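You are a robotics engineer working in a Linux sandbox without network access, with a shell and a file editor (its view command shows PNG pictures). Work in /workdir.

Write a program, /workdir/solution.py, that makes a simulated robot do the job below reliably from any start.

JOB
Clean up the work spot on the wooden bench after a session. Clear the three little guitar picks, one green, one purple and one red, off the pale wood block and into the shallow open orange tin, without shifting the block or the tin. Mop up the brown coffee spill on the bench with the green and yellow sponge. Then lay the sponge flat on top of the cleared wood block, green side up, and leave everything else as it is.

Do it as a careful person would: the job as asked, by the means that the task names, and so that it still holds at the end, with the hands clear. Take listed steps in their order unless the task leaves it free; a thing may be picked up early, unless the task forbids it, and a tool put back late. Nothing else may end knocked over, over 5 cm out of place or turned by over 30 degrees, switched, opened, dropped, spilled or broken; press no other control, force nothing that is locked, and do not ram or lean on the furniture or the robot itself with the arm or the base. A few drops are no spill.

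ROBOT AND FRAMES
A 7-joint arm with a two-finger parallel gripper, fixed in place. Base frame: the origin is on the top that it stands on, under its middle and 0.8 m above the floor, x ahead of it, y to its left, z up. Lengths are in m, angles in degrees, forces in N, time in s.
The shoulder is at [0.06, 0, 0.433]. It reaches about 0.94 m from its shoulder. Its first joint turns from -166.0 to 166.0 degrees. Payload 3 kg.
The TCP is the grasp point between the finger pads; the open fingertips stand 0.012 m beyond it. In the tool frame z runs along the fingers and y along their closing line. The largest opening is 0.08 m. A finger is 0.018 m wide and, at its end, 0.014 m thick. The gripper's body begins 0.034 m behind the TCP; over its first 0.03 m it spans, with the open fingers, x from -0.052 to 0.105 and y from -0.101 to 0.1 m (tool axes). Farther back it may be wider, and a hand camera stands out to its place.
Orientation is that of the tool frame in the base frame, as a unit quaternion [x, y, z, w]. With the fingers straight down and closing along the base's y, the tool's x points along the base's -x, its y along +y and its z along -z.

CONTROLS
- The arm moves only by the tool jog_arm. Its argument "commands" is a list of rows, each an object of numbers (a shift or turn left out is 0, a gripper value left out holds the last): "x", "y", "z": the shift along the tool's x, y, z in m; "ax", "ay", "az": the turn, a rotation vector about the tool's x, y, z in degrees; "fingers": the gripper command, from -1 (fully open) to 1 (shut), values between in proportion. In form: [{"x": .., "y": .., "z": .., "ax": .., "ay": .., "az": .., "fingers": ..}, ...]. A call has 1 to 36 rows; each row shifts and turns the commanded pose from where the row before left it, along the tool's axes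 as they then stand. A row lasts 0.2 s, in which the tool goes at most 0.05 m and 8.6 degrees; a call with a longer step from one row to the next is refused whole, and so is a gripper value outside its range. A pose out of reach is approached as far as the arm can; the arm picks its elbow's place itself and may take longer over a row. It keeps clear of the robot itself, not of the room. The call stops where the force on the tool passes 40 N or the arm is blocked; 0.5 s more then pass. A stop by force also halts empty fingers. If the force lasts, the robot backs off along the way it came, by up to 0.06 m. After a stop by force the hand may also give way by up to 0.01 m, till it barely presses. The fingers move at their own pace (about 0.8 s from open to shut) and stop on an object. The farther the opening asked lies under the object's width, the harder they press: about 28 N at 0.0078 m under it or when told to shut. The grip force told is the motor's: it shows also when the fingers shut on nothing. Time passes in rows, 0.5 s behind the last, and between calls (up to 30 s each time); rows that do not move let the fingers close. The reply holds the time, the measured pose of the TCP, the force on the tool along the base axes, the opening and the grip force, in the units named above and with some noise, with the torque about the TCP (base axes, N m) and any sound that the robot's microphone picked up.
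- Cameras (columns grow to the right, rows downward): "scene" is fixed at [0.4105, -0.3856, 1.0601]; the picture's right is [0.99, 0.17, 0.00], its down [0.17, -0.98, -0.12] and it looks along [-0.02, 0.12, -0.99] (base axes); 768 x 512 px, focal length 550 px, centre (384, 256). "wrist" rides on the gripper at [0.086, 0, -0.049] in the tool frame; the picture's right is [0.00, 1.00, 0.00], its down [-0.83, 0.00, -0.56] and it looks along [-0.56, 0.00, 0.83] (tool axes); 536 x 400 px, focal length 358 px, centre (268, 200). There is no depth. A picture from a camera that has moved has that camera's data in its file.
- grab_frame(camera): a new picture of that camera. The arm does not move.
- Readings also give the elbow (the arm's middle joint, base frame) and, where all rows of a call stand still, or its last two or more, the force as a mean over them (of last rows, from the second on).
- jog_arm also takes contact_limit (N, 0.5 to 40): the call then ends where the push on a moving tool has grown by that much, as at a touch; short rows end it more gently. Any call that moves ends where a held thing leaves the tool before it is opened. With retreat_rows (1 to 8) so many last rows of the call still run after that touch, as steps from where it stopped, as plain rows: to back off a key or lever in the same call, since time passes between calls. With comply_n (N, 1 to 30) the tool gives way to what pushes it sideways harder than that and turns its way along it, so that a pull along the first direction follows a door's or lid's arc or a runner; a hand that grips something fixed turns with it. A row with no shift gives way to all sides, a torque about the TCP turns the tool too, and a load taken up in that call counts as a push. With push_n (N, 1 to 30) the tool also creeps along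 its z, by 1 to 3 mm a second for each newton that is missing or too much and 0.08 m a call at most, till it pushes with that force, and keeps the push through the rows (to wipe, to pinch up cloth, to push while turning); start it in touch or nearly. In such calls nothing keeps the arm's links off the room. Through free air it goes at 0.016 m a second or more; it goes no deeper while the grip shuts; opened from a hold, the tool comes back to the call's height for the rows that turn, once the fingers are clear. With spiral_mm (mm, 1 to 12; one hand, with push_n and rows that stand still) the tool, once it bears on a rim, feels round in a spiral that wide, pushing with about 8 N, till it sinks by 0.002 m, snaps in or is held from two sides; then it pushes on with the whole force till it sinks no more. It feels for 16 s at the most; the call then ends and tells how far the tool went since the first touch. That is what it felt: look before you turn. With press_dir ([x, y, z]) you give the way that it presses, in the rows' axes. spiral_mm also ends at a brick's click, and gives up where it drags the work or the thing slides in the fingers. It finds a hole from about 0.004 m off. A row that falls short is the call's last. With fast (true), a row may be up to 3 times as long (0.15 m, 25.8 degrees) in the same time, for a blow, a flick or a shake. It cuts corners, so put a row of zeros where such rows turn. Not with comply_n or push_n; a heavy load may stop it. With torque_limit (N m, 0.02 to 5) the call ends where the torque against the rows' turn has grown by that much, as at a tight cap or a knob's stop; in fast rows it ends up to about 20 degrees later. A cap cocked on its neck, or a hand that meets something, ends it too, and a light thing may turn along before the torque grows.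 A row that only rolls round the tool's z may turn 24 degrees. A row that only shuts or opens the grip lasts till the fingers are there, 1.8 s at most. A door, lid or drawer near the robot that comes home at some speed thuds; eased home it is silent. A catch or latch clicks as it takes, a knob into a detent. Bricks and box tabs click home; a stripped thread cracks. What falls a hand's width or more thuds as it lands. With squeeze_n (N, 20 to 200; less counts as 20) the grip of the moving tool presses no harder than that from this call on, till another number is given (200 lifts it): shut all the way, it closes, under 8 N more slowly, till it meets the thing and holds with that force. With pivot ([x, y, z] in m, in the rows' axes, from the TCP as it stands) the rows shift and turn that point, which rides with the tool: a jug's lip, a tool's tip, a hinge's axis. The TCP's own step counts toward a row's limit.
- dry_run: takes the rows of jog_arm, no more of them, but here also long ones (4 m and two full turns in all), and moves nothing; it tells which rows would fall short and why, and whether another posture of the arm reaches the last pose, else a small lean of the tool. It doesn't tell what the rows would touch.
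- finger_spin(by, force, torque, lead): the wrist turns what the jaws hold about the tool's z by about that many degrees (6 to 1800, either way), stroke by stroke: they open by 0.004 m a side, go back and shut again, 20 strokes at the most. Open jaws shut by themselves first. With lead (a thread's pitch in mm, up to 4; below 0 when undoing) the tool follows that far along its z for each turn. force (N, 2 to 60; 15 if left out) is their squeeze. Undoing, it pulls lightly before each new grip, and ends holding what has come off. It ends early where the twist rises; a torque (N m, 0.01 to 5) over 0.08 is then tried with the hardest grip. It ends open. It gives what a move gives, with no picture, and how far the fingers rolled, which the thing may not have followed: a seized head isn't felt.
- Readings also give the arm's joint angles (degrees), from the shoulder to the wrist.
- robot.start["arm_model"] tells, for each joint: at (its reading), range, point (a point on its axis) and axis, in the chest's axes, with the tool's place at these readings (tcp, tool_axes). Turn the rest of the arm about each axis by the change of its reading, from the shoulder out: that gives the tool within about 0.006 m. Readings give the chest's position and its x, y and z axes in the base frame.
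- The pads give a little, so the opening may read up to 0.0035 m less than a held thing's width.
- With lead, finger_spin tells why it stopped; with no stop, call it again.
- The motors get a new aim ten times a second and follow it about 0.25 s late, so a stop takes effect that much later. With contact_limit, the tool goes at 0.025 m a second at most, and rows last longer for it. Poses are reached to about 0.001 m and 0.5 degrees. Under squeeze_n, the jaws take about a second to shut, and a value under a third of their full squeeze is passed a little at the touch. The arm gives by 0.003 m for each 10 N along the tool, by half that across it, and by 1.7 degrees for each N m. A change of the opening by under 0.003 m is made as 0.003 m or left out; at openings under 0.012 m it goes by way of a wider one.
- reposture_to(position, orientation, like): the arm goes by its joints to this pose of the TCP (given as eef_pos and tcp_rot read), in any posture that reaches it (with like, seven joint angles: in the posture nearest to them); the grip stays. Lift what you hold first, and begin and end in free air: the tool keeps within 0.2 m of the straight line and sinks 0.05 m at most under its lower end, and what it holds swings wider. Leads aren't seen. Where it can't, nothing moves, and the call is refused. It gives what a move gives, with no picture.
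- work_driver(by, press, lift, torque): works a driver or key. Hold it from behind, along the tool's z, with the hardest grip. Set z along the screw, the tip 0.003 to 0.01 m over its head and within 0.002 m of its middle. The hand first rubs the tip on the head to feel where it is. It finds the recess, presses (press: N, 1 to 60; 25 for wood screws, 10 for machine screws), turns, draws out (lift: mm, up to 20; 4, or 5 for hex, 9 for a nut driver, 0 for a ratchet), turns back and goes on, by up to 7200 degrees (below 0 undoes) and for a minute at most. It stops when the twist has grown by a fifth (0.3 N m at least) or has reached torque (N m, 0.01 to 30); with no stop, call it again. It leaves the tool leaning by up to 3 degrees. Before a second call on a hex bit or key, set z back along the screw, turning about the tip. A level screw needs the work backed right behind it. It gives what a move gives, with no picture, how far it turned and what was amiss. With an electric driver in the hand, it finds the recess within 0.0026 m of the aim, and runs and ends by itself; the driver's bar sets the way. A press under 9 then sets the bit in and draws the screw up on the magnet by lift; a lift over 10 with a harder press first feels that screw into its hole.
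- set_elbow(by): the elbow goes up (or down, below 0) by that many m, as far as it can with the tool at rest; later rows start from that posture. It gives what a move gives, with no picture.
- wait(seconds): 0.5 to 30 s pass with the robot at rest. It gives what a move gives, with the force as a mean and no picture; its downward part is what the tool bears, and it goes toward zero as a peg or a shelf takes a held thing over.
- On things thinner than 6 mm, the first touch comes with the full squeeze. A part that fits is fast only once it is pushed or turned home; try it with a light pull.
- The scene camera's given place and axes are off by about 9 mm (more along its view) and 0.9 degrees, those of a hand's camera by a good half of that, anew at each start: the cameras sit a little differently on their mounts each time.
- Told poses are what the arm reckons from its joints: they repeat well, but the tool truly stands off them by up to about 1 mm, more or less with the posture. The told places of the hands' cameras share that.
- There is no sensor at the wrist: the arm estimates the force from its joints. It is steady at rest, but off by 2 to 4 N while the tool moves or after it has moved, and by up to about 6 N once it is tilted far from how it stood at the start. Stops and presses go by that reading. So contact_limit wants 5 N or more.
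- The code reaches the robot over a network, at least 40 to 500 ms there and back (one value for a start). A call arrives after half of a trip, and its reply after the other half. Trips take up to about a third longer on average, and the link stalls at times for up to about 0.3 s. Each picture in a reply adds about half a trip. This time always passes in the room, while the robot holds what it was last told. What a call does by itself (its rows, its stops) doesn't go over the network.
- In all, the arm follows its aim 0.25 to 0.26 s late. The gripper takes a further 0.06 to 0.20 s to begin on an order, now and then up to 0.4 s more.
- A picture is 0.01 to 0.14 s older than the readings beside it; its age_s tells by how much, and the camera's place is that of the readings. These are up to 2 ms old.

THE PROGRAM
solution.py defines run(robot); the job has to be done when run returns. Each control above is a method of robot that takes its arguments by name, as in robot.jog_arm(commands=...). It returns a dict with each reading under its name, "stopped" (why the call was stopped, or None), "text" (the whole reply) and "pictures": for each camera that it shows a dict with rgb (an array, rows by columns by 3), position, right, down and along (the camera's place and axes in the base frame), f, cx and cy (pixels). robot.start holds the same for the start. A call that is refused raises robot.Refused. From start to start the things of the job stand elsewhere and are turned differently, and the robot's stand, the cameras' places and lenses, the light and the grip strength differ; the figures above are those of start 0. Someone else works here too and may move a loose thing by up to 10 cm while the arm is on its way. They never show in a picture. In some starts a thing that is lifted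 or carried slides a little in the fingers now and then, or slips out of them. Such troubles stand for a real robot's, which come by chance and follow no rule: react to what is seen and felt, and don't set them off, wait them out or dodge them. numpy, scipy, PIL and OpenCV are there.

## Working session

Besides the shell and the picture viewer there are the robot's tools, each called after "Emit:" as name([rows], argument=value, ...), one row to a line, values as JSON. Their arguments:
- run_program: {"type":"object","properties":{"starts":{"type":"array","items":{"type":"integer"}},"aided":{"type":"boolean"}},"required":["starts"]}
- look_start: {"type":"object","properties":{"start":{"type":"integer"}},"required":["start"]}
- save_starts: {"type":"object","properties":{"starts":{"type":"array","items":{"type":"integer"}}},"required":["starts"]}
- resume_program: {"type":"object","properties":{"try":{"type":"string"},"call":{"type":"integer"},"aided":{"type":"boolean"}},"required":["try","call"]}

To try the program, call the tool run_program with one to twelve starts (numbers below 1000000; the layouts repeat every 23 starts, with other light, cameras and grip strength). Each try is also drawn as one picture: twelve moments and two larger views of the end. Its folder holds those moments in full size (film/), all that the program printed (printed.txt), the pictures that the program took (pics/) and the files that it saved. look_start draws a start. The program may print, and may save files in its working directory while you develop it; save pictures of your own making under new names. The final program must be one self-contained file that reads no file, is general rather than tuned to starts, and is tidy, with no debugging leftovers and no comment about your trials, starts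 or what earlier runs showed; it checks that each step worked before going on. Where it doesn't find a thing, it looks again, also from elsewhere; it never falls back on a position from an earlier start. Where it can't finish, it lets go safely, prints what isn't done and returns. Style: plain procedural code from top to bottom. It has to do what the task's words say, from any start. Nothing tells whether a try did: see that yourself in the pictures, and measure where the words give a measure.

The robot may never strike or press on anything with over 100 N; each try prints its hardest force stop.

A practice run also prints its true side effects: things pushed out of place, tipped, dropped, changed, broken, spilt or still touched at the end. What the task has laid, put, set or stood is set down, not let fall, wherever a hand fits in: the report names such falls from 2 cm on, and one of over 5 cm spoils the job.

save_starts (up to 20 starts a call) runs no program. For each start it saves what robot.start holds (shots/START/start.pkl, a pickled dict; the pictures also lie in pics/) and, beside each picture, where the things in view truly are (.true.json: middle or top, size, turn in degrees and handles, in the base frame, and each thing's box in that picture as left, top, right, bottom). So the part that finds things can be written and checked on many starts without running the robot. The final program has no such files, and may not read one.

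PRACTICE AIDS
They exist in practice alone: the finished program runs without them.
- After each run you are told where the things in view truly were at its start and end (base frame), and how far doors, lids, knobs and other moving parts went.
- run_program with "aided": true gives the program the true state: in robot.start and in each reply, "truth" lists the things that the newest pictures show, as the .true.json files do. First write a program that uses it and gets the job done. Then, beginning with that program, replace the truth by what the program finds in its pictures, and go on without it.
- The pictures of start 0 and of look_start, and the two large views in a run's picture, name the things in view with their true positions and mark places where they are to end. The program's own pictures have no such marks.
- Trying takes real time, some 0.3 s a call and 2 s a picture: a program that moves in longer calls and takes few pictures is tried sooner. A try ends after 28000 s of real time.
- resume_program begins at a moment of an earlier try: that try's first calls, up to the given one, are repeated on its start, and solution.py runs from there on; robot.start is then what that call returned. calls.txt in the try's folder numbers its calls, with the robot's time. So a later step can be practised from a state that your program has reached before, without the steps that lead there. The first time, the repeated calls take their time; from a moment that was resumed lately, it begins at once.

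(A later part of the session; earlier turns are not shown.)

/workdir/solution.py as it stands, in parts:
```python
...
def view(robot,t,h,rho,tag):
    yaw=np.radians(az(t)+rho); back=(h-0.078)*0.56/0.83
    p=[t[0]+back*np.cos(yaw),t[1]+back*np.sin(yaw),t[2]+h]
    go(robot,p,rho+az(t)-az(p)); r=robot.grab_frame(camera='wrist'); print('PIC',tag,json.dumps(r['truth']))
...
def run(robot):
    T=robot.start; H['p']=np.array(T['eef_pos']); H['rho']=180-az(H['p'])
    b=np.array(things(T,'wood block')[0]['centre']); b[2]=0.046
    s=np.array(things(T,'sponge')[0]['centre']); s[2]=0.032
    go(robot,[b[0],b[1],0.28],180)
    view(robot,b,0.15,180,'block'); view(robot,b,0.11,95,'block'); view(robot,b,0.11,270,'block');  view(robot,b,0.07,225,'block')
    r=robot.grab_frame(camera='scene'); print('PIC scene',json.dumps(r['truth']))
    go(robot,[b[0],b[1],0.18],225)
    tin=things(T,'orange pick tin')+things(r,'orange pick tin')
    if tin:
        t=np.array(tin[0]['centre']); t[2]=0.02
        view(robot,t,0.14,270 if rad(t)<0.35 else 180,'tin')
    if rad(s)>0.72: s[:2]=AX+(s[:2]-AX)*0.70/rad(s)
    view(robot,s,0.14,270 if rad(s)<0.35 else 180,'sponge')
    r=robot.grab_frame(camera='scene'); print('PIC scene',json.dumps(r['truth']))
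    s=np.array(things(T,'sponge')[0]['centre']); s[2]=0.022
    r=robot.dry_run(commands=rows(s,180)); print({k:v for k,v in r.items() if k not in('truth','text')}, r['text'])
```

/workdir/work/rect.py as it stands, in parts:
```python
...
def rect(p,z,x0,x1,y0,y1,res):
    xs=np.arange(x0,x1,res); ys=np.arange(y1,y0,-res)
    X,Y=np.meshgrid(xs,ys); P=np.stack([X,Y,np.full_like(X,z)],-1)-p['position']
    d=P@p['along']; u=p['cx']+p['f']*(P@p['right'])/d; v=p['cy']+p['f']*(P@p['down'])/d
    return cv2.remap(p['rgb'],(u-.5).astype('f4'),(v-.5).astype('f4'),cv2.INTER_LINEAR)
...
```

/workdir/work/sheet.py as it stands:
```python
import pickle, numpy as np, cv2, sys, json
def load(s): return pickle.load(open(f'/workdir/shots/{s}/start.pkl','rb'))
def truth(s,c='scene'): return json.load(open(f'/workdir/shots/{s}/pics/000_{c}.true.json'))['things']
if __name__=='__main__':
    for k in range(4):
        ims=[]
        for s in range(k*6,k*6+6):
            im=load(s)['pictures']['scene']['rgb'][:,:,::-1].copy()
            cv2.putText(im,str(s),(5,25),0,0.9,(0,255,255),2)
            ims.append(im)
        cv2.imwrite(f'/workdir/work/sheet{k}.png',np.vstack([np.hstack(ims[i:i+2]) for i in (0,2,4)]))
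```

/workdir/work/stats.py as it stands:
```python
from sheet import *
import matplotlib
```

View /workdir/work/o.png

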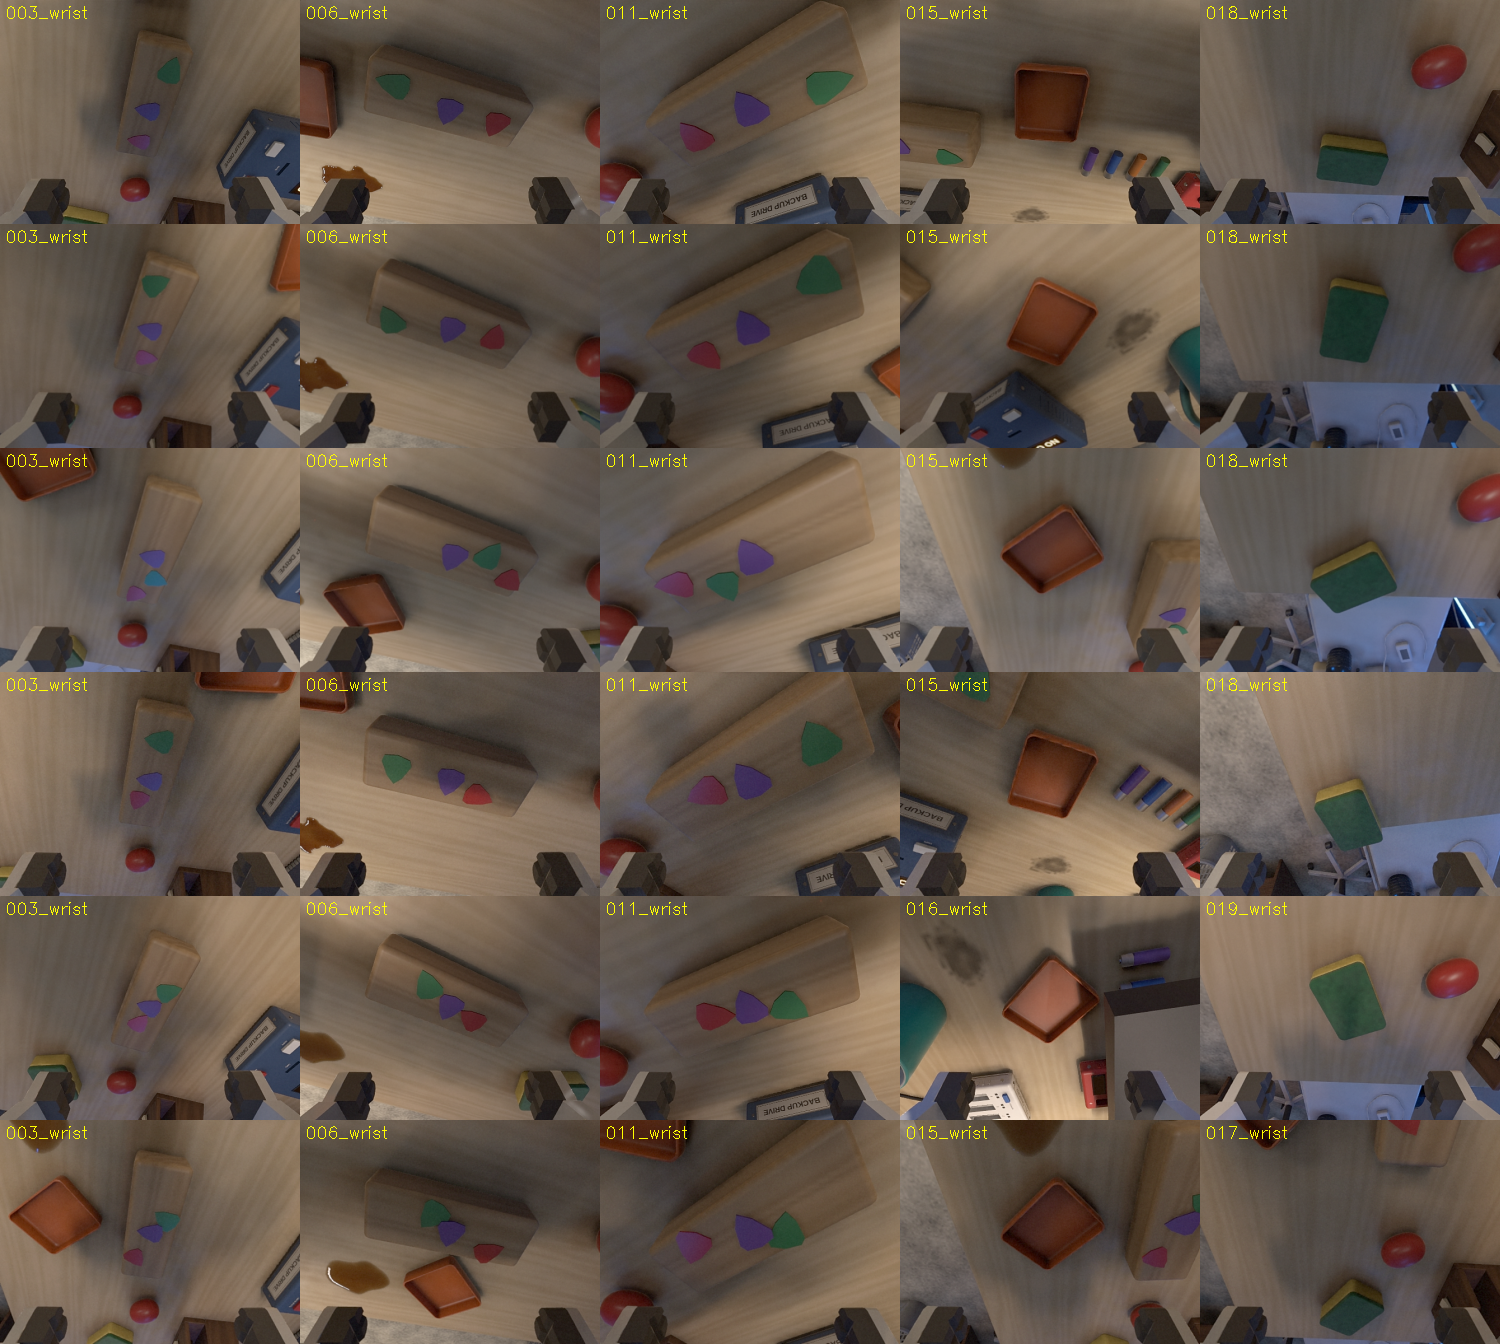

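```bash
cd /workdir/work; rm stats.py
python3 - <<'E'
from sheet import *
def chroma(rgb):
    L=np.log(cv2.GaussianBlur(rgb.astype('f4'),(0,0),1.0)+4); return L[...,0]-L[...,1],L[...,1]-L[...,2],L.mean(2)
rows={}
for s in range(40):
    p=load(s)['pictures']['scene']; a,b,l=chroma(p['rgb'])
    for t in truth(s):
        if t['name'] in('guitar pick','orange pick tin','sponge','cell tester','mug','egg shaker') and 'box' in t:
            x0,y0,x1,y1=t['box']; x,y=(x0+x1)//2,(y0+y1)//2; r=int(max(x1-x0,y1-y0)*0.7)+2
            if not(3<x<764 and 3<y<508): continue
            ring=[(int(y+r*np.sin(k)),int(x+r*np.cos(k))) for k in np.arange(0,6.28,.2)]; ring=tuple(np.array([q for q in ring if 0<=q[0]<512 and 0<=q[1]<768]).T)
            f=[np.median(c[y-2:y+3,x-2:x+3]) for c in(a,b,l)]; g=[np.median(c[ring]) for c in(a,b,l)]
            n=t['name']; d=np.array(f)-g
            if n=='guitar pick': n+=' g' if d[0]<-.15 and d[1]>-.25 else ' r' if d[0]>.08 else ' p'
            rows.setdefault(n,[]).append([*d,*g])
for n,v in rows.items():
    v=np.array(v); print(n,len(v)); print(np.percentile(v,[0,10,50,90,100],axis=0).T.round(2).tolist().__str__().replace('000000','')[:10] if 0 else ' | '.join(' '.join('%.2f'%x for x in r) for r in np.percentile(v,[0,10,50,90,100],axis=0).T))
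ims=[]
for s in (1,4,8,14,16,19,21,22):
    p=load(s)['pictures']['scene']; a,b,l=chroma(p['rgb'])
    im=np.stack([128-(b-.25)*200,128-(a-.2)*200,128+(a-.2)*200],-1); ims.append(cv2.resize(np.clip(im,0,255).astype('u1'),None,fx=.5,fy=.5,interpolation=cv2.INTER_AREA))
cv2.imwrite('o.png',np.vstack([np.hstack(ims[:4]),np.hstack(ims[4:])]))
E
```

```text
guitar pick g 40
-1.06 -0.99 -0.84 -0.39 -0.25 | -0.10 -0.03 0.12 0.16 0.18 | -0.45 -0.43 -0.35 0.05 0.43 | 0.14 0.20 0.25 0.29 0.34 | 0.19 0.24 0.29 0.33 0.36 | 3.32 3.74 4.02 4.38 4.56
orange pick tin 39
0.33 0.35 0.49 0.62 0.71 | -0.03 0.01 0.14 0.36 0.59 | -0.98 -0.61 -0.31 -0.16 -0.03 | 0.10 0.14 0.19 0.24 0.26 | 0.14 0.18 0.25 0.29 0.32 | 3.79 3.95 4.36 4.69 5.00
guitar pick r 72
0.09 0.14 0.58 1.06 1.21 | -1.18 -1.10 -0.36 -0.20 -0.16 | -0.60 -0.52 -0.26 -0.17 -0.02 | 0.10 0.18 0.25 0.30 0.35 | 0.16 0.22 0.28 0.34 0.39 | 3.52 3.68 4.02 4.27 4.45
sponge 40
-0.93 -0.88 -0.80 -0.74 -0.70 | 0.17 0.18 0.22 0.25 0.29 | -1.02 -0.89 -0.82 -0.76 -0.69 | 0.01 0.09 0.17 0.24 0.25 | 0.05 0.08 0.20 0.30 0.34 | 3.76 3.92 4.12 4.28 4.51
guitar pick p 8
-0.06 -0.05 0.02 0.05 0.07 | -0.79 -0.75 -0.65 -0.48 -0.42 | -0.16 -0.12 -0.05 0.19 0.20 | 0.15 0.19 0.24 0.27 0.29 | 0.21 0.22 0.25 0.31 0.33 | 3.89 4.03 4.21 4.36 4.39
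cell tester 8
0.37 0.40 0.56 0.86 1.06 | -0.33 -0.24 -0.16 -0.06 0.04 | -0.79 -0.65 -0.23 -0.07 -0.05 | 0.08 0.11 0.19 0.21 0.21 | 0.06 0.17 0.26 0.29 0.30 | 3.99 4.19 4.40 4.61 4.61
egg shaker 12
0.58 0.61 0.84 0.97 1.18 | -0.23 -0.21 -0.17 -0.03 0.03 | -0.84 -0.48 -0.32 -0.14 -0.13 | 0.08 0.11 0.16 0.21 0.23 | 0.06 0.08 0.13 0.24 0.29 | 3.59 3.77 3.94 4.12 4.14
mug 9
-1.27 -0.74 -0.10 -0.05 0.02 | -0.32 -0.24 -0.14 0.01 0.10 | -1.72 -0.96 -0.37 -0.16 -0.15 | 0.13 0.15 0.19 0.21 0.27 | 0.09 0.12 0.21 0.31 0.33 | 3.87 3.94 4.20 4.40 4.50
```

View /workdir/work/o.png

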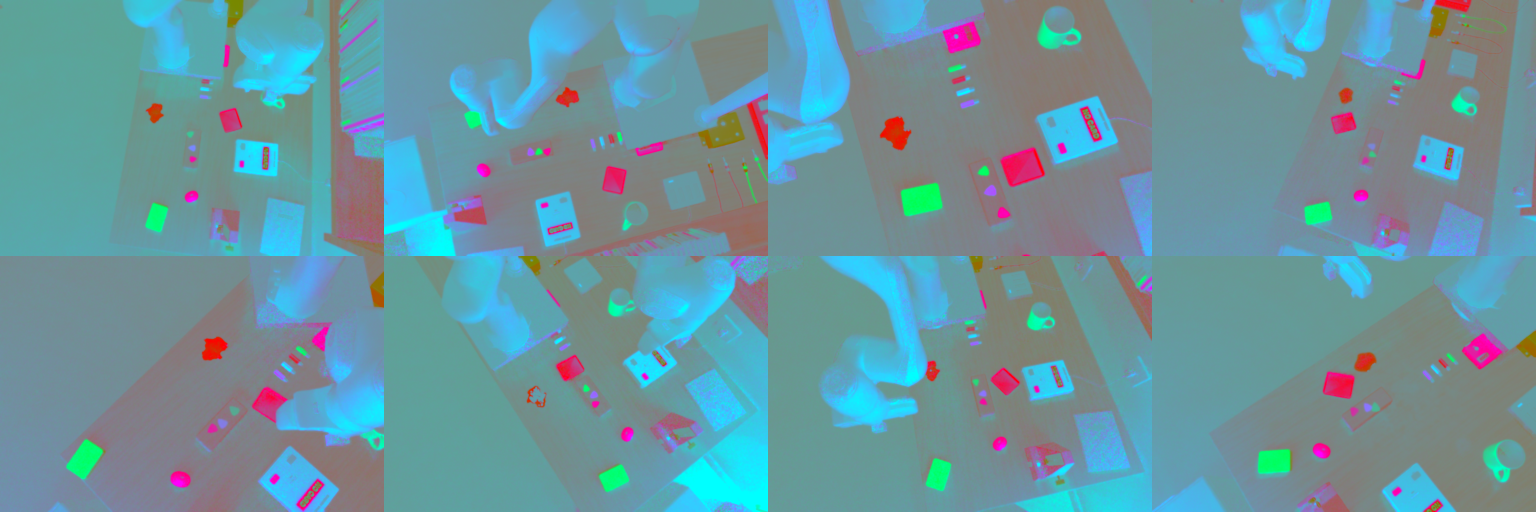

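```bash
cd /workdir/work; cat > p1_head.py <<'E'
"""Put three guitar picks into a tin, mop up a spill and lay the sponge on the wood block.

Lengths are in m and angles in degrees, in the robot's base frame; the bench top is z = 0.
"""
import cv2
import numpy as np
from scipy import ndimage
from scipy.optimize import least_squares
from scipy.spatial.transform import Rotation

# The things of the job: length, width, height.
BLOCK = (0.160, 0.060, 0.045)
TIN = (0.095, 0.078, 0.020)
SPONGE = (0.090, 0.060, 0.032)
TIN_FLOOR = 0.004
TIN_WALL = 0.003
PICK_THICKNESS = 0.0015
PICK_OUTLINE = 0.001 * np.array([(0, -17.45), (7.25, -9.6), (13, 4.05), (10.9, 10.05),
                                 (0, 12.55), (-10.9, 10.05), (-13, 4.05), (-7.25, -9.6)])
PICK_COLOURS = ("green", "purple", "red")
WOOD_TINT = np.array([0.21, 0.27])      # log(red / green) and log(green / blue)

E
cat > p2_see.py <<'E'

# ---------------------------------------------------------------- plane geometry

def turn2(angle):
    c, s = np.cos(np.radians(angle)), np.sin(np.radians(angle))
    return np.array([[c, -s], [s, c]])


def heading(vector):
    return np.degrees(np.arctan2(vector[1], vector[0]))


def wrap(angle, period=360.0):
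    return (angle + period / 2) % period - period / 2


def at_height(points, z):
    points = np.asarray(points, float)
    return np.concatenate([points[..., :2], np.full(points.shape[:-1] + (1,), z)], -1)


def in_frame(thing, points):
    """Points in the axes of a thing, which is a dict with its middle "xy" and its "yaw"."""
    return (np.asarray(points)[..., :2] - thing["xy"]) @ turn2(thing["yaw"])


def from_frame(thing, points):
    return np.asarray(points) @ turn2(thing["yaw"]).T + thing["xy"]


def corners(thing, size, margin=0.0):
    half = np.array(size[:2]) / 2 + margin
    return from_frame(thing, np.array([(-1, -1), (1, -1), (1, 1), (-1, 1)]) * half)


def outside(thing, size, points):
    """How far points lie outside a thing's rectangle; below 0 within it."""
    return (np.abs(in_frame(thing, points)) - np.array(size[:2]) / 2).max(-1)


def grid(xs, ys):
    return np.stack(np.meshgrid(xs, ys), -1).reshape(-1, 2)


def pick_sides():
    """Outward normals of a pick's sides and their distances from its middle."""
    sides = np.roll(PICK_OUTLINE, -1, 0) - PICK_OUTLINE
    normals = np.stack([sides[:, 1], -sides[:, 0]], 1) / np.linalg.norm(sides, axis=1)[:, None]
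    return normals, (normals * PICK_OUTLINE).sum(1)


def outside_pick(pick, points):
    normals, distances = pick_sides()
    return (in_frame(pick, points) @ normals.T - distances).max(-1)


def area_of(outline):
    return cv2.contourArea(np.float32(outline * 1000)) / 1e6


def middle_of(outline):
    moments = cv2.moments(np.float32(outline * 1000))
    return np.array([moments["m10"], moments["m01"]]) / max(moments["m00"], 1e-9) / 1000


# ---------------------------------------------------------------- pictures

def make_view(picture):
    """A picture as tint (two log colour ratios) and log brightness, with its camera."""
    logs = np.log(cv2.GaussianBlur(np.float32(picture["rgb"]), (0, 0), 0.9) + 4)
    tint = np.dstack([logs[..., 0] - logs[..., 1], logs[..., 1] - logs[..., 2]])
    light = logs.mean(2)
    woody = (np.linalg.norm(tint - WOOD_TINT, axis=2) < 0.17) & (light > 3.0)
    wood = np.median(tint[woody], 0) if woody.mean() > 0.05 else WOOD_TINT
    eye = np.array(picture["position"], float)
    axes = np.array([picture["right"], picture["down"], picture["along"]], float)
    return {"tint": np.float32(tint - wood), "light": light, "shown": np.ones(light.shape, bool),
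            "told": (eye, axes), "eye": eye, "axes": axes, "f": picture["f"],
            "centre": np.array([picture["cx"], picture["cy"]]) - 0.5}


def remount(view, mount):
    """The view with its camera shifted (m) and turned (rad) in the camera's own axes."""
    eye, axes = view["told"]
    return dict(view, eye=eye + mount[:3] @ axes,
                axes=Rotation.from_rotvec(mount[3:]).as_matrix() @ axes)


def to_pixels(view, points):
    local = (np.asarray(points) - view["eye"]) @ view["axes"].T
    return view["centre"] + view["f"] * local[..., :2] / np.maximum(local[..., 2:], 1e-3)


def to_plane(view, pixels, z):
    rays = at_height((np.asarray(pixels, float) - view["centre"]) / view["f"], 1.0) @ view["axes"]
    return view["eye"][:2] + rays[..., :2] * (z - view["eye"][2]) / np.minimum(rays[..., 2:], -1e-3)


def sample(view, image, points):
    """The image's values where the points show in it; 0 for points beyond its borders."""
    pixels = np.clip(np.round(to_pixels(view, points)), -1, 9999).astype(int)
    rows, columns = image.shape[:2]
    inside = (pixels >= 0).all(-1) & (pixels < (columns, rows)).all(-1)
    values = image[np.clip(pixels[..., 1], 0, rows - 1), np.clip(pixels[..., 0], 0, columns - 1)]
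    values[~inside] = 0
    return values


def top_down(view, image, frame, z, half, step):
    """The image as seen from above, on the level z around a frame; rows run along its y."""
    count = 2 * int(round(half / step)) + 1
    cells = np.float32([(0, 0), (1, 0), (1, 1), (0, 1)]) * 10 + count // 2
    pixels = to_pixels(view, at_height(from_frame(frame, (cells - count // 2) * step), z))
    warp = cv2.getPerspectiveTransform(cells, np.float32(pixels))
    return cv2.warpPerspective(np.float32(image), warp, (count, count),
                               flags=cv2.INTER_LINEAR | cv2.WARP_INVERSE_MAP)


def patches(view, mask, z, least_area):
    """The mask's connected patches, holes filled, with their outlines on the level z."""
    mask = cv2.morphologyEx(np.uint8(mask & view["shown"]), cv2.MORPH_CLOSE, np.ones((3, 3)))
    rim = ~ndimage.binary_erosion(view["shown"], iterations=2)
    found = []
    for contour in cv2.findContours(mask, cv2.RETR_EXTERNAL, cv2.CHAIN_APPROX_NONE)[0]:
        outline = to_plane(view, contour[:, 0], z)
        if len(contour) < 8 or area_of(outline) < least_area:
            continue
        inside = cv2.drawContours(np.zeros_like(mask), [contour], 0, 1, -1) > 0
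        middle, sides, yaw = cv2.minAreaRect(np.float32(outline * 1000))
        found.append({"xy": np.array(middle) / 1000, "yaw": yaw + 90 * (sides[1] > sides[0]),
                      "sides": np.sort(sides)[::-1] / 1000, "area": area_of(outline),
                      "outline": outline, "cut": bool((inside & rim).any()),
                      "tint": np.median(view["tint"][inside & (mask > 0)], 0)})
    return found


# ---------------------------------------------------------------- finding things

def best_rectangle(found, size, swell):
    """The patch that is most like a full rectangle of this size, if any is."""
    def misfit(patch):
        excess = patch["sides"] - size[:2]
        empty = 1 - patch["area"] / np.prod(patch["sides"])
        return max(np.max(-excess) / 0.011, np.max(excess) / swell, empty / 0.2)
    best = min(found, key=misfit, default=None)
    return best if best is not None and misfit(best) < 1 else None


def green_patches(view):
    red, yellow = view["tint"].transpose(2, 0, 1)
    found = patches(view, (red < -0.38) & (yellow > -0.3), SPONGE[2] - 0.003, 0.0012)
    return [patch for patch in found if patch["tint"][1] > -0.05]


def orange_patches(view):
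    red, yellow = view["tint"].transpose(2, 0, 1)
    found = patches(view, (red > 0.2) & (yellow > -0.35), TIN[2] * 0.7, 0.002)
    return [patch for patch in found
            if patch["tint"][0] > 0.3 and -0.14 < patch["tint"][1] < 1.1 * patch["tint"][0]]


def see_sponge(view):
    return best_rectangle(green_patches(view), SPONGE, 0.014)


def see_tin(view):
    return best_rectangle(orange_patches(view), TIN, 0.026)


def see_spill(view):
    """The brown, dark, puddle-sized patch with bare wood around it."""
    red, yellow = view["tint"].transpose(2, 0, 1)
    best, best_score = None, 0.0
    for patch in patches(view, (red > 0.1) & (yellow > 0.2) & (red + yellow > 0.45), 0.0, 0.0012):
        around = patch["xy"] + (patch["outline"] - patch["xy"]) * 1.3
        ring = at_height(around, 0.0)
        bare = np.mean(np.linalg.norm(sample(view, view["tint"], ring), axis=1) < 0.2)
        within = at_height(patch["xy"] + (patch["outline"] - patch["xy"]) * 0.88, 0.0)
        darker = np.median(sample(view, view["light"], ring) - sample(view, view["light"], within))
        if (patch["sides"][0] < 0.16 and patch["tint"][1] > 0.9 * patch["tint"][0] > 0.18
                and bare > 0.6 and darker > 0.3 and bare * patch["area"] > best_score):
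            best, best_score = patch, bare * patch["area"]
    return best


def even_regions(view, steepness):
    """Labels of the areas of even tint, each grown up to the steepest change around it."""
    tint = cv2.GaussianBlur(view["tint"], (0, 0), 0.9)
    slope = np.sqrt(sum(cv2.Sobel(tint, cv2.CV_32F, *d, scale=1 / 8) ** 2
                        for d in ((1, 0), (0, 1))).sum(2))
    labels, _ = ndimage.label(ndimage.binary_opening(slope < steepness, np.ones((2, 2))))
    grown = np.int32(labels)
    nearest = ndimage.distance_transform_edt(labels == 0, return_distances=False, return_indices=True)
    grown = grown[tuple(nearest)]
    means = np.stack([ndimage.mean(tint[..., c], labels, np.arange(labels.max() + 1)) for c in (0, 1)], 1)
    for _ in range(3):
        for shift in ((0, 1), (1, 0), (0, -1), (-1, 0)):
            other = np.roll(grown, shift, (0, 1))
            rows, columns = np.nonzero((other != grown) & (labels == 0))
            own, near = (np.linalg.norm(tint[rows, columns] - means[g[rows, columns]], axis=1)
                         for g in (grown, other))
            grown[rows[near < own], columns[near < own]] = other[rows[near < own], columns[near < own]]
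    return grown, np.bincount(labels.ravel()), means


def pick_colour(tint):
    hue = heading(tint) % 360
    if np.linalg.norm(tint) < 0.16 or 0 < hue < 135:
        return None
    return "green" if hue < 245 else "purple" if hue < 291 else "red"


def fit_pick(view, pixels):
    """A pick's outline fitted to a region's border: its place, and its height by its size."""
    level = BLOCK[2] + PICK_THICKNESS / 2
    points = to_plane(view, pixels, level)
    middle, drop = middle_of(points), view["eye"][2] - level
    flank = (middle - view["eye"][:2]) * PICK_THICKNESS / drop / 2
    normals, distances = pick_sides()

    def misses(guess):
        turned = normals @ turn2(guess[2]).T
        return ((points - middle - guess[:2] / 1000) @ turned.T - np.abs(turned @ flank)
                - distances * guess[3]).max(1) * 1000

    scale = np.sqrt(area_of(points) / area_of(PICK_OUTLINE))
    guesses = [np.array([0, 0, yaw, scale]) for yaw in range(0, 360, 10)]
    guesses.sort(key=lambda guess: np.std(misses(guess)))
    fit = min((least_squares(misses, guess, loss="cauchy", f_scale=0.3, x_scale=[1, 1, 5, 0.05],
                             max_nfev=25) for guess in guesses[:4]), key=lambda fit: fit.cost)
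    scale = max(fit.x[3], 0.1)
    return {"pixel": to_pixels(view, at_height(middle + fit.x[:2] / 1000, level)), "yaw": fit.x[2],
            "z": view["eye"][2] - drop / scale, "misfit": np.mean(np.abs(fit.fun)) / scale,
            "whole": np.mean(fit.fun > -0.6 * scale)}


def see_picks(view, rough=False):
    """The pick-shaped patches of the picks' colours; rough lets less exact shapes pass."""
    found = []
    for steepness in (0.022, 0.04, 0.07):
        labels, core_sizes, tints = even_regions(view, steepness)
        for label, box in enumerate(ndimage.find_objects(labels), 1):
            colour = pick_colour(tints[label])
            if box is None or colour is None or core_sizes[label] < 8:
                continue
            region = ndimage.binary_fill_holes(labels[box] == label)
            fine = cv2.resize(np.uint8(region), None, fx=4, fy=4, interpolation=cv2.INTER_NEAREST)
            border = max(cv2.findContours(fine, cv2.RETR_EXTERNAL, cv2.CHAIN_APPROX_NONE)[0], key=len)
            pixels = (border[::max(1, len(border) // 120), 0] - 1.5) / 4 + (box[1].start, box[0].start)
            points = to_plane(view, pixels, BLOCK[2] / 2)
            sides = cv2.minAreaRect(np.float32(points * 1000))[1]
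            if not (0.00022 < area_of(points) < 0.0016 and max(sides) < 1.6 * min(sides)):
                continue
            pick = fit_pick(view, pixels)
            if pick["misfit"] < (1.6 if rough else 0.75):
                found.append(dict(pick, colour=colour, tint=tints[label]))
    picks = []
    for pick in sorted(found, key=lambda pick: pick["misfit"]):
        pick["xy"] = to_plane(view, pick["pixel"], BLOCK[2])
        if all(np.linalg.norm(pick["xy"] - other["xy"]) > 0.008 for other in picks):
            picks.append(pick)
    return picks


def edge_scores(view, frame, size, half, step):
    """For each place around the frame: how well the picture shows a box's edges there."""
    length, width, height = size
    stack = np.dstack([view["tint"] * 1.5, view["light"], ndimage.binary_erosion(view["shown"], iterations=3)])
    stack = np.float32(stack)
    spots = np.arange(-int(round(half / step)), int(round(half / step)) + 1) * step
    eye = in_frame(frame, view["eye"])
    total = 0.0
    for z in (height - 0.001, 0.0):
        image = top_down(view, stack, frame, z, half, step)
        valid = cv2.erode(np.float32(image[..., 3] > 0.99), np.ones((3, 3)))
        for axis, reach, side in ((0, length / 2, width), (1, width / 2, length)):
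            slope = cv2.Sobel(image[..., :3], cv2.CV_32F, 1 - axis, axis, scale=0.002 / 8 / step)
            slope = np.clip(slope, -0.15, 0.15) * valid[..., None]
            parts = int(np.ceil(side / 0.06))
            span = (side - 0.008) / parts / step
            window = (1, int(span) | 1) if axis == 0 else (int(span) | 1, 1)
            line = np.tanh(np.linalg.norm(cv2.blur(slope, window), axis=2) / 0.06)
            for sign in (-1, 1):
                facing = sign * (eye[axis] - spots) > reach if z == 0 else np.ones(len(spots))
                for part in range(parts):
                    shift = np.array([sign * reach / step, (part - (parts - 1) / 2) * span])
                    shift = shift if axis == 0 else shift[::-1]
                    moved = cv2.warpAffine(line, np.float32([[1, 0, -shift[0]], [0, 1, -shift[1]]]),
                                           line.shape)
                    total = total + moved * (facing[None, :] if axis == 0 else facing[:, None])
    return total, spots


def fit_box(views, guess, size, reach, turn, allowed=None):
    """The pose within reach and turn of the guess at which the views best show the box's edges."""
    best = dict(guess)
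    for step, yaw_step in ((0.002, 3.0), (0.001, 1.0)):
        start, best = best, dict(best, score=-1.0)
        for yaw in start["yaw"] + np.arange(-turn, turn + 0.1, yaw_step):
            frame = {"xy": start["xy"], "yaw": yaw}
            results = [edge_scores(view, frame, size, reach + size[0] / 2 + 0.008, step) for view in views]
            scores = (sum(result[0] for result in results) / len(views)).ravel()
            places = from_frame(frame, grid(results[0][1], results[0][1]))
            near = np.flatnonzero(np.linalg.norm(places - start["xy"], axis=1) <= reach)
            if allowed is not None:
                near = near[allowed(places[near], yaw)]
            if len(near) and scores[near].max() > best["score"]:
                index = near[np.argmax(scores[near])]
                best = {"xy": places[index], "yaw": yaw, "score": float(scores[index])}
        reach, turn = 0.004, 2.0
    return best

E
cat > t_scene.py <<'E'
import time
exec(open('p1_head.py').read()+open('p2_see.py').read())
from sheet import load,truth
for s in range(40):
    v=make_view(load(s)['pictures']['scene']); T=truth(s if s<23 else s-23)
    def err(n,o):
        t=[t for t in T if t['name']==n]
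        return 'NONE' if o is None else '%3.0f'%(1000*np.linalg.norm(o['xy']-t[0]['centre'][:2])) if t else str(o['xy'].round(2))
    t0=time.time(); P=see_picks(v,True); dt=time.time()-t0
    tp=np.array([t['centre'][:2] for t in T if t['name']=='guitar pick'])
    good=[p for p in P if np.linalg.norm(tp-p['xy'],axis=1).min()<0.035]; bad=[p for p in P if not any(p is g for g in good)]
    sp=see_spill(v)
    print(s,'sp',err('sponge',see_sponge(v)),'tin',err('orange pick tin',see_tin(v)),'spill',sp and '%.2f %.2f r%.2f %d %d'%(*sp['xy'],np.hypot(sp['xy'][0]-.06,sp['xy'][1]),*sp['sides']*1000),''.join(sorted(p['colour'][0] for p in good)),'bad',''.join(p['colour'][0] for p in bad),'%.1fs'%dt)
E
python3 t_scene.py
```

```text
0 sp  25 tin  20 spill 0.27 -0.32 r0.38 83 72 gpr bad rgpprprgrgggggg 2.2s
1 sp   8 tin  11 spill 0.31 -0.05 r0.25 81 72 gpr bad grprppggrpggppg 2.4s
2 sp  28 tin  24 spill None gpr bad grrgrgg 1.5s
3 sp  11 tin  14 spill 0.32 0.24 r0.36 78 65 gpr bad ggrprr 2.5s
4 sp NONE tin  18 spill 0.31 -0.04 r0.25 83 74 gpr bad ggggrpgrrg 2.9s
5 sp  11 tin   8 spill 0.31 0.25 r0.36 80 68 gpr bad rrppr 1.4s
6 sp  24 tin  23 spill 0.32 -0.04 r0.27 82 74 gpr bad pggrggppgrg 2.6s
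7 sp   6 tin   7 spill 0.60 -0.06 r0.54 84 75 gpr bad grpprr 1.5s
8 sp   3 tin   3 spill 0.35 -0.10 r0.30 85 77 gpr bad ggrgpprgggpprp 2.0s
9 sp  16 tin   8 spill 0.36 -0.09 r0.31 82 74 gpr bad prgggrpppp 2.2s
10 sp  14 tin  15 spill 0.26 0.33 r0.39 79 65 gpr bad prprrpppgrr 4.1s
11 sp  15 tin  13 spill 0.29 0.15 r0.27 80 67 gpr bad rrggpprgprgggprppp 4.5s
12 sp  12 tin  12 spill 0.31 -0.25 r0.35 77 66 gpr bad r 0.6s
13 sp   8 tin  14 spill 0.31 -0.05 r0.26 79 76 gpr bad grg 0.8s
14 sp   6 tin   6 spill 0.31 -0.05 r0.25 75 62 gpr bad rgpppprpgppppgpgpg 2.2s
15 sp  20 tin  22 spill 0.62 -0.05 r0.56 83 77 gpr bad grpgrrgrp 1.4s
16 sp  13 tin   4 spill 0.18 -0.24 r0.27 80 79 gpr bad ggrppprgggp 2.2s
17 sp  11 tin   6 spill 0.39 0.05 r0.34 78 67 gpr bad rggprgpggp 2.1s
18 sp  23 tin  14 spill 0.25 -0.03 r0.19 78 65 gpr bad gppggprpgggpggg 2.2s
19 sp  23 tin  27 spill None gpr bad ggpgpgggppgrgppgpp 5.1s
20 sp  14 tin NONE spill 0.31 -0.06 r0.26 80 67 gpr bad p 0.5s
21 sp   8 tin   8 spill 0.31 -0.03 r0.26 86 52 gpr bad gggrpgpgggpgrgggggggpppr 4.6s
22 sp   5 tin   8 spill 0.49 -0.04 r0.43 74 69 gpr bad rpgrrpppg 1.4s
23 sp  24 tin  30 spill 0.26 -0.29 r0.36 82 73 gpr bad ggppggrgg 2.1s
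24 sp  23 tin  21 spill 0.28 -0.04 r0.23 81 73 gpr bad ggrggggppg 1.6s
25 sp  21 tin  24 spill 0.61 -0.03 r0.55 81 77 gpr bad gggpgrrpgp 2.0s
26 sp  12 tin   4 spill 0.32 0.24 r0.36 84 60 gpr bad rgrrrgpp 2.0s
27 sp   0 tin   5 spill 0.30 -0.05 r0.24 80 75 gpr bad rggprprppg 3.1s
28 sp  11 tin  12 spill 0.31 0.24 r0.35 77 64 gpr bad grpg 2.1s
29 sp  14 tin NONE spill 0.29 -0.04 r0.24 84 76 gpr bad grpp 1.2s
30 sp   7 tin   6 spill 0.60 -0.05 r0.54 85 75 gpr bad grrrrg 1.0s
31 sp   3 tin   5 spill 0.35 -0.10 r0.30 86 78 gpr bad rpgppprpg 2.0s
32 sp  14 tin   9 spill 0.36 -0.09 r0.31 81 72 gpr bad rgpgpprg 2.5s
33 sp  12 tin  11 spill 0.24 0.32 r0.36 78 71 gpr bad gggggrrgrp 2.0s
34 sp   9 tin   6 spill 0.28 0.14 r0.26 78 64 gpr bad gprpprgp 1.5s
35 sp  10 tin  15 spill 0.32 -0.26 r0.37 74 70 gpr bad prpgpprgpprp 2.4s
36 sp NONE tin  20 spill 0.32 -0.06 r0.27 84 73 gpr bad rggg 1.3s
37 sp  15 tin  13 spill 0.29 -0.05 r0.24 78 45 gpr bad grggpp 2.4s
38 sp  17 tin  21 spill 0.62 -0.05 r0.57 79 69 gpr bad prgppgp 1.6s
39 sp  12 tin   4 spill 0.17 -0.25 r0.27 85 75 gpr bad gggggpprgrprpgggg 4.9s
```

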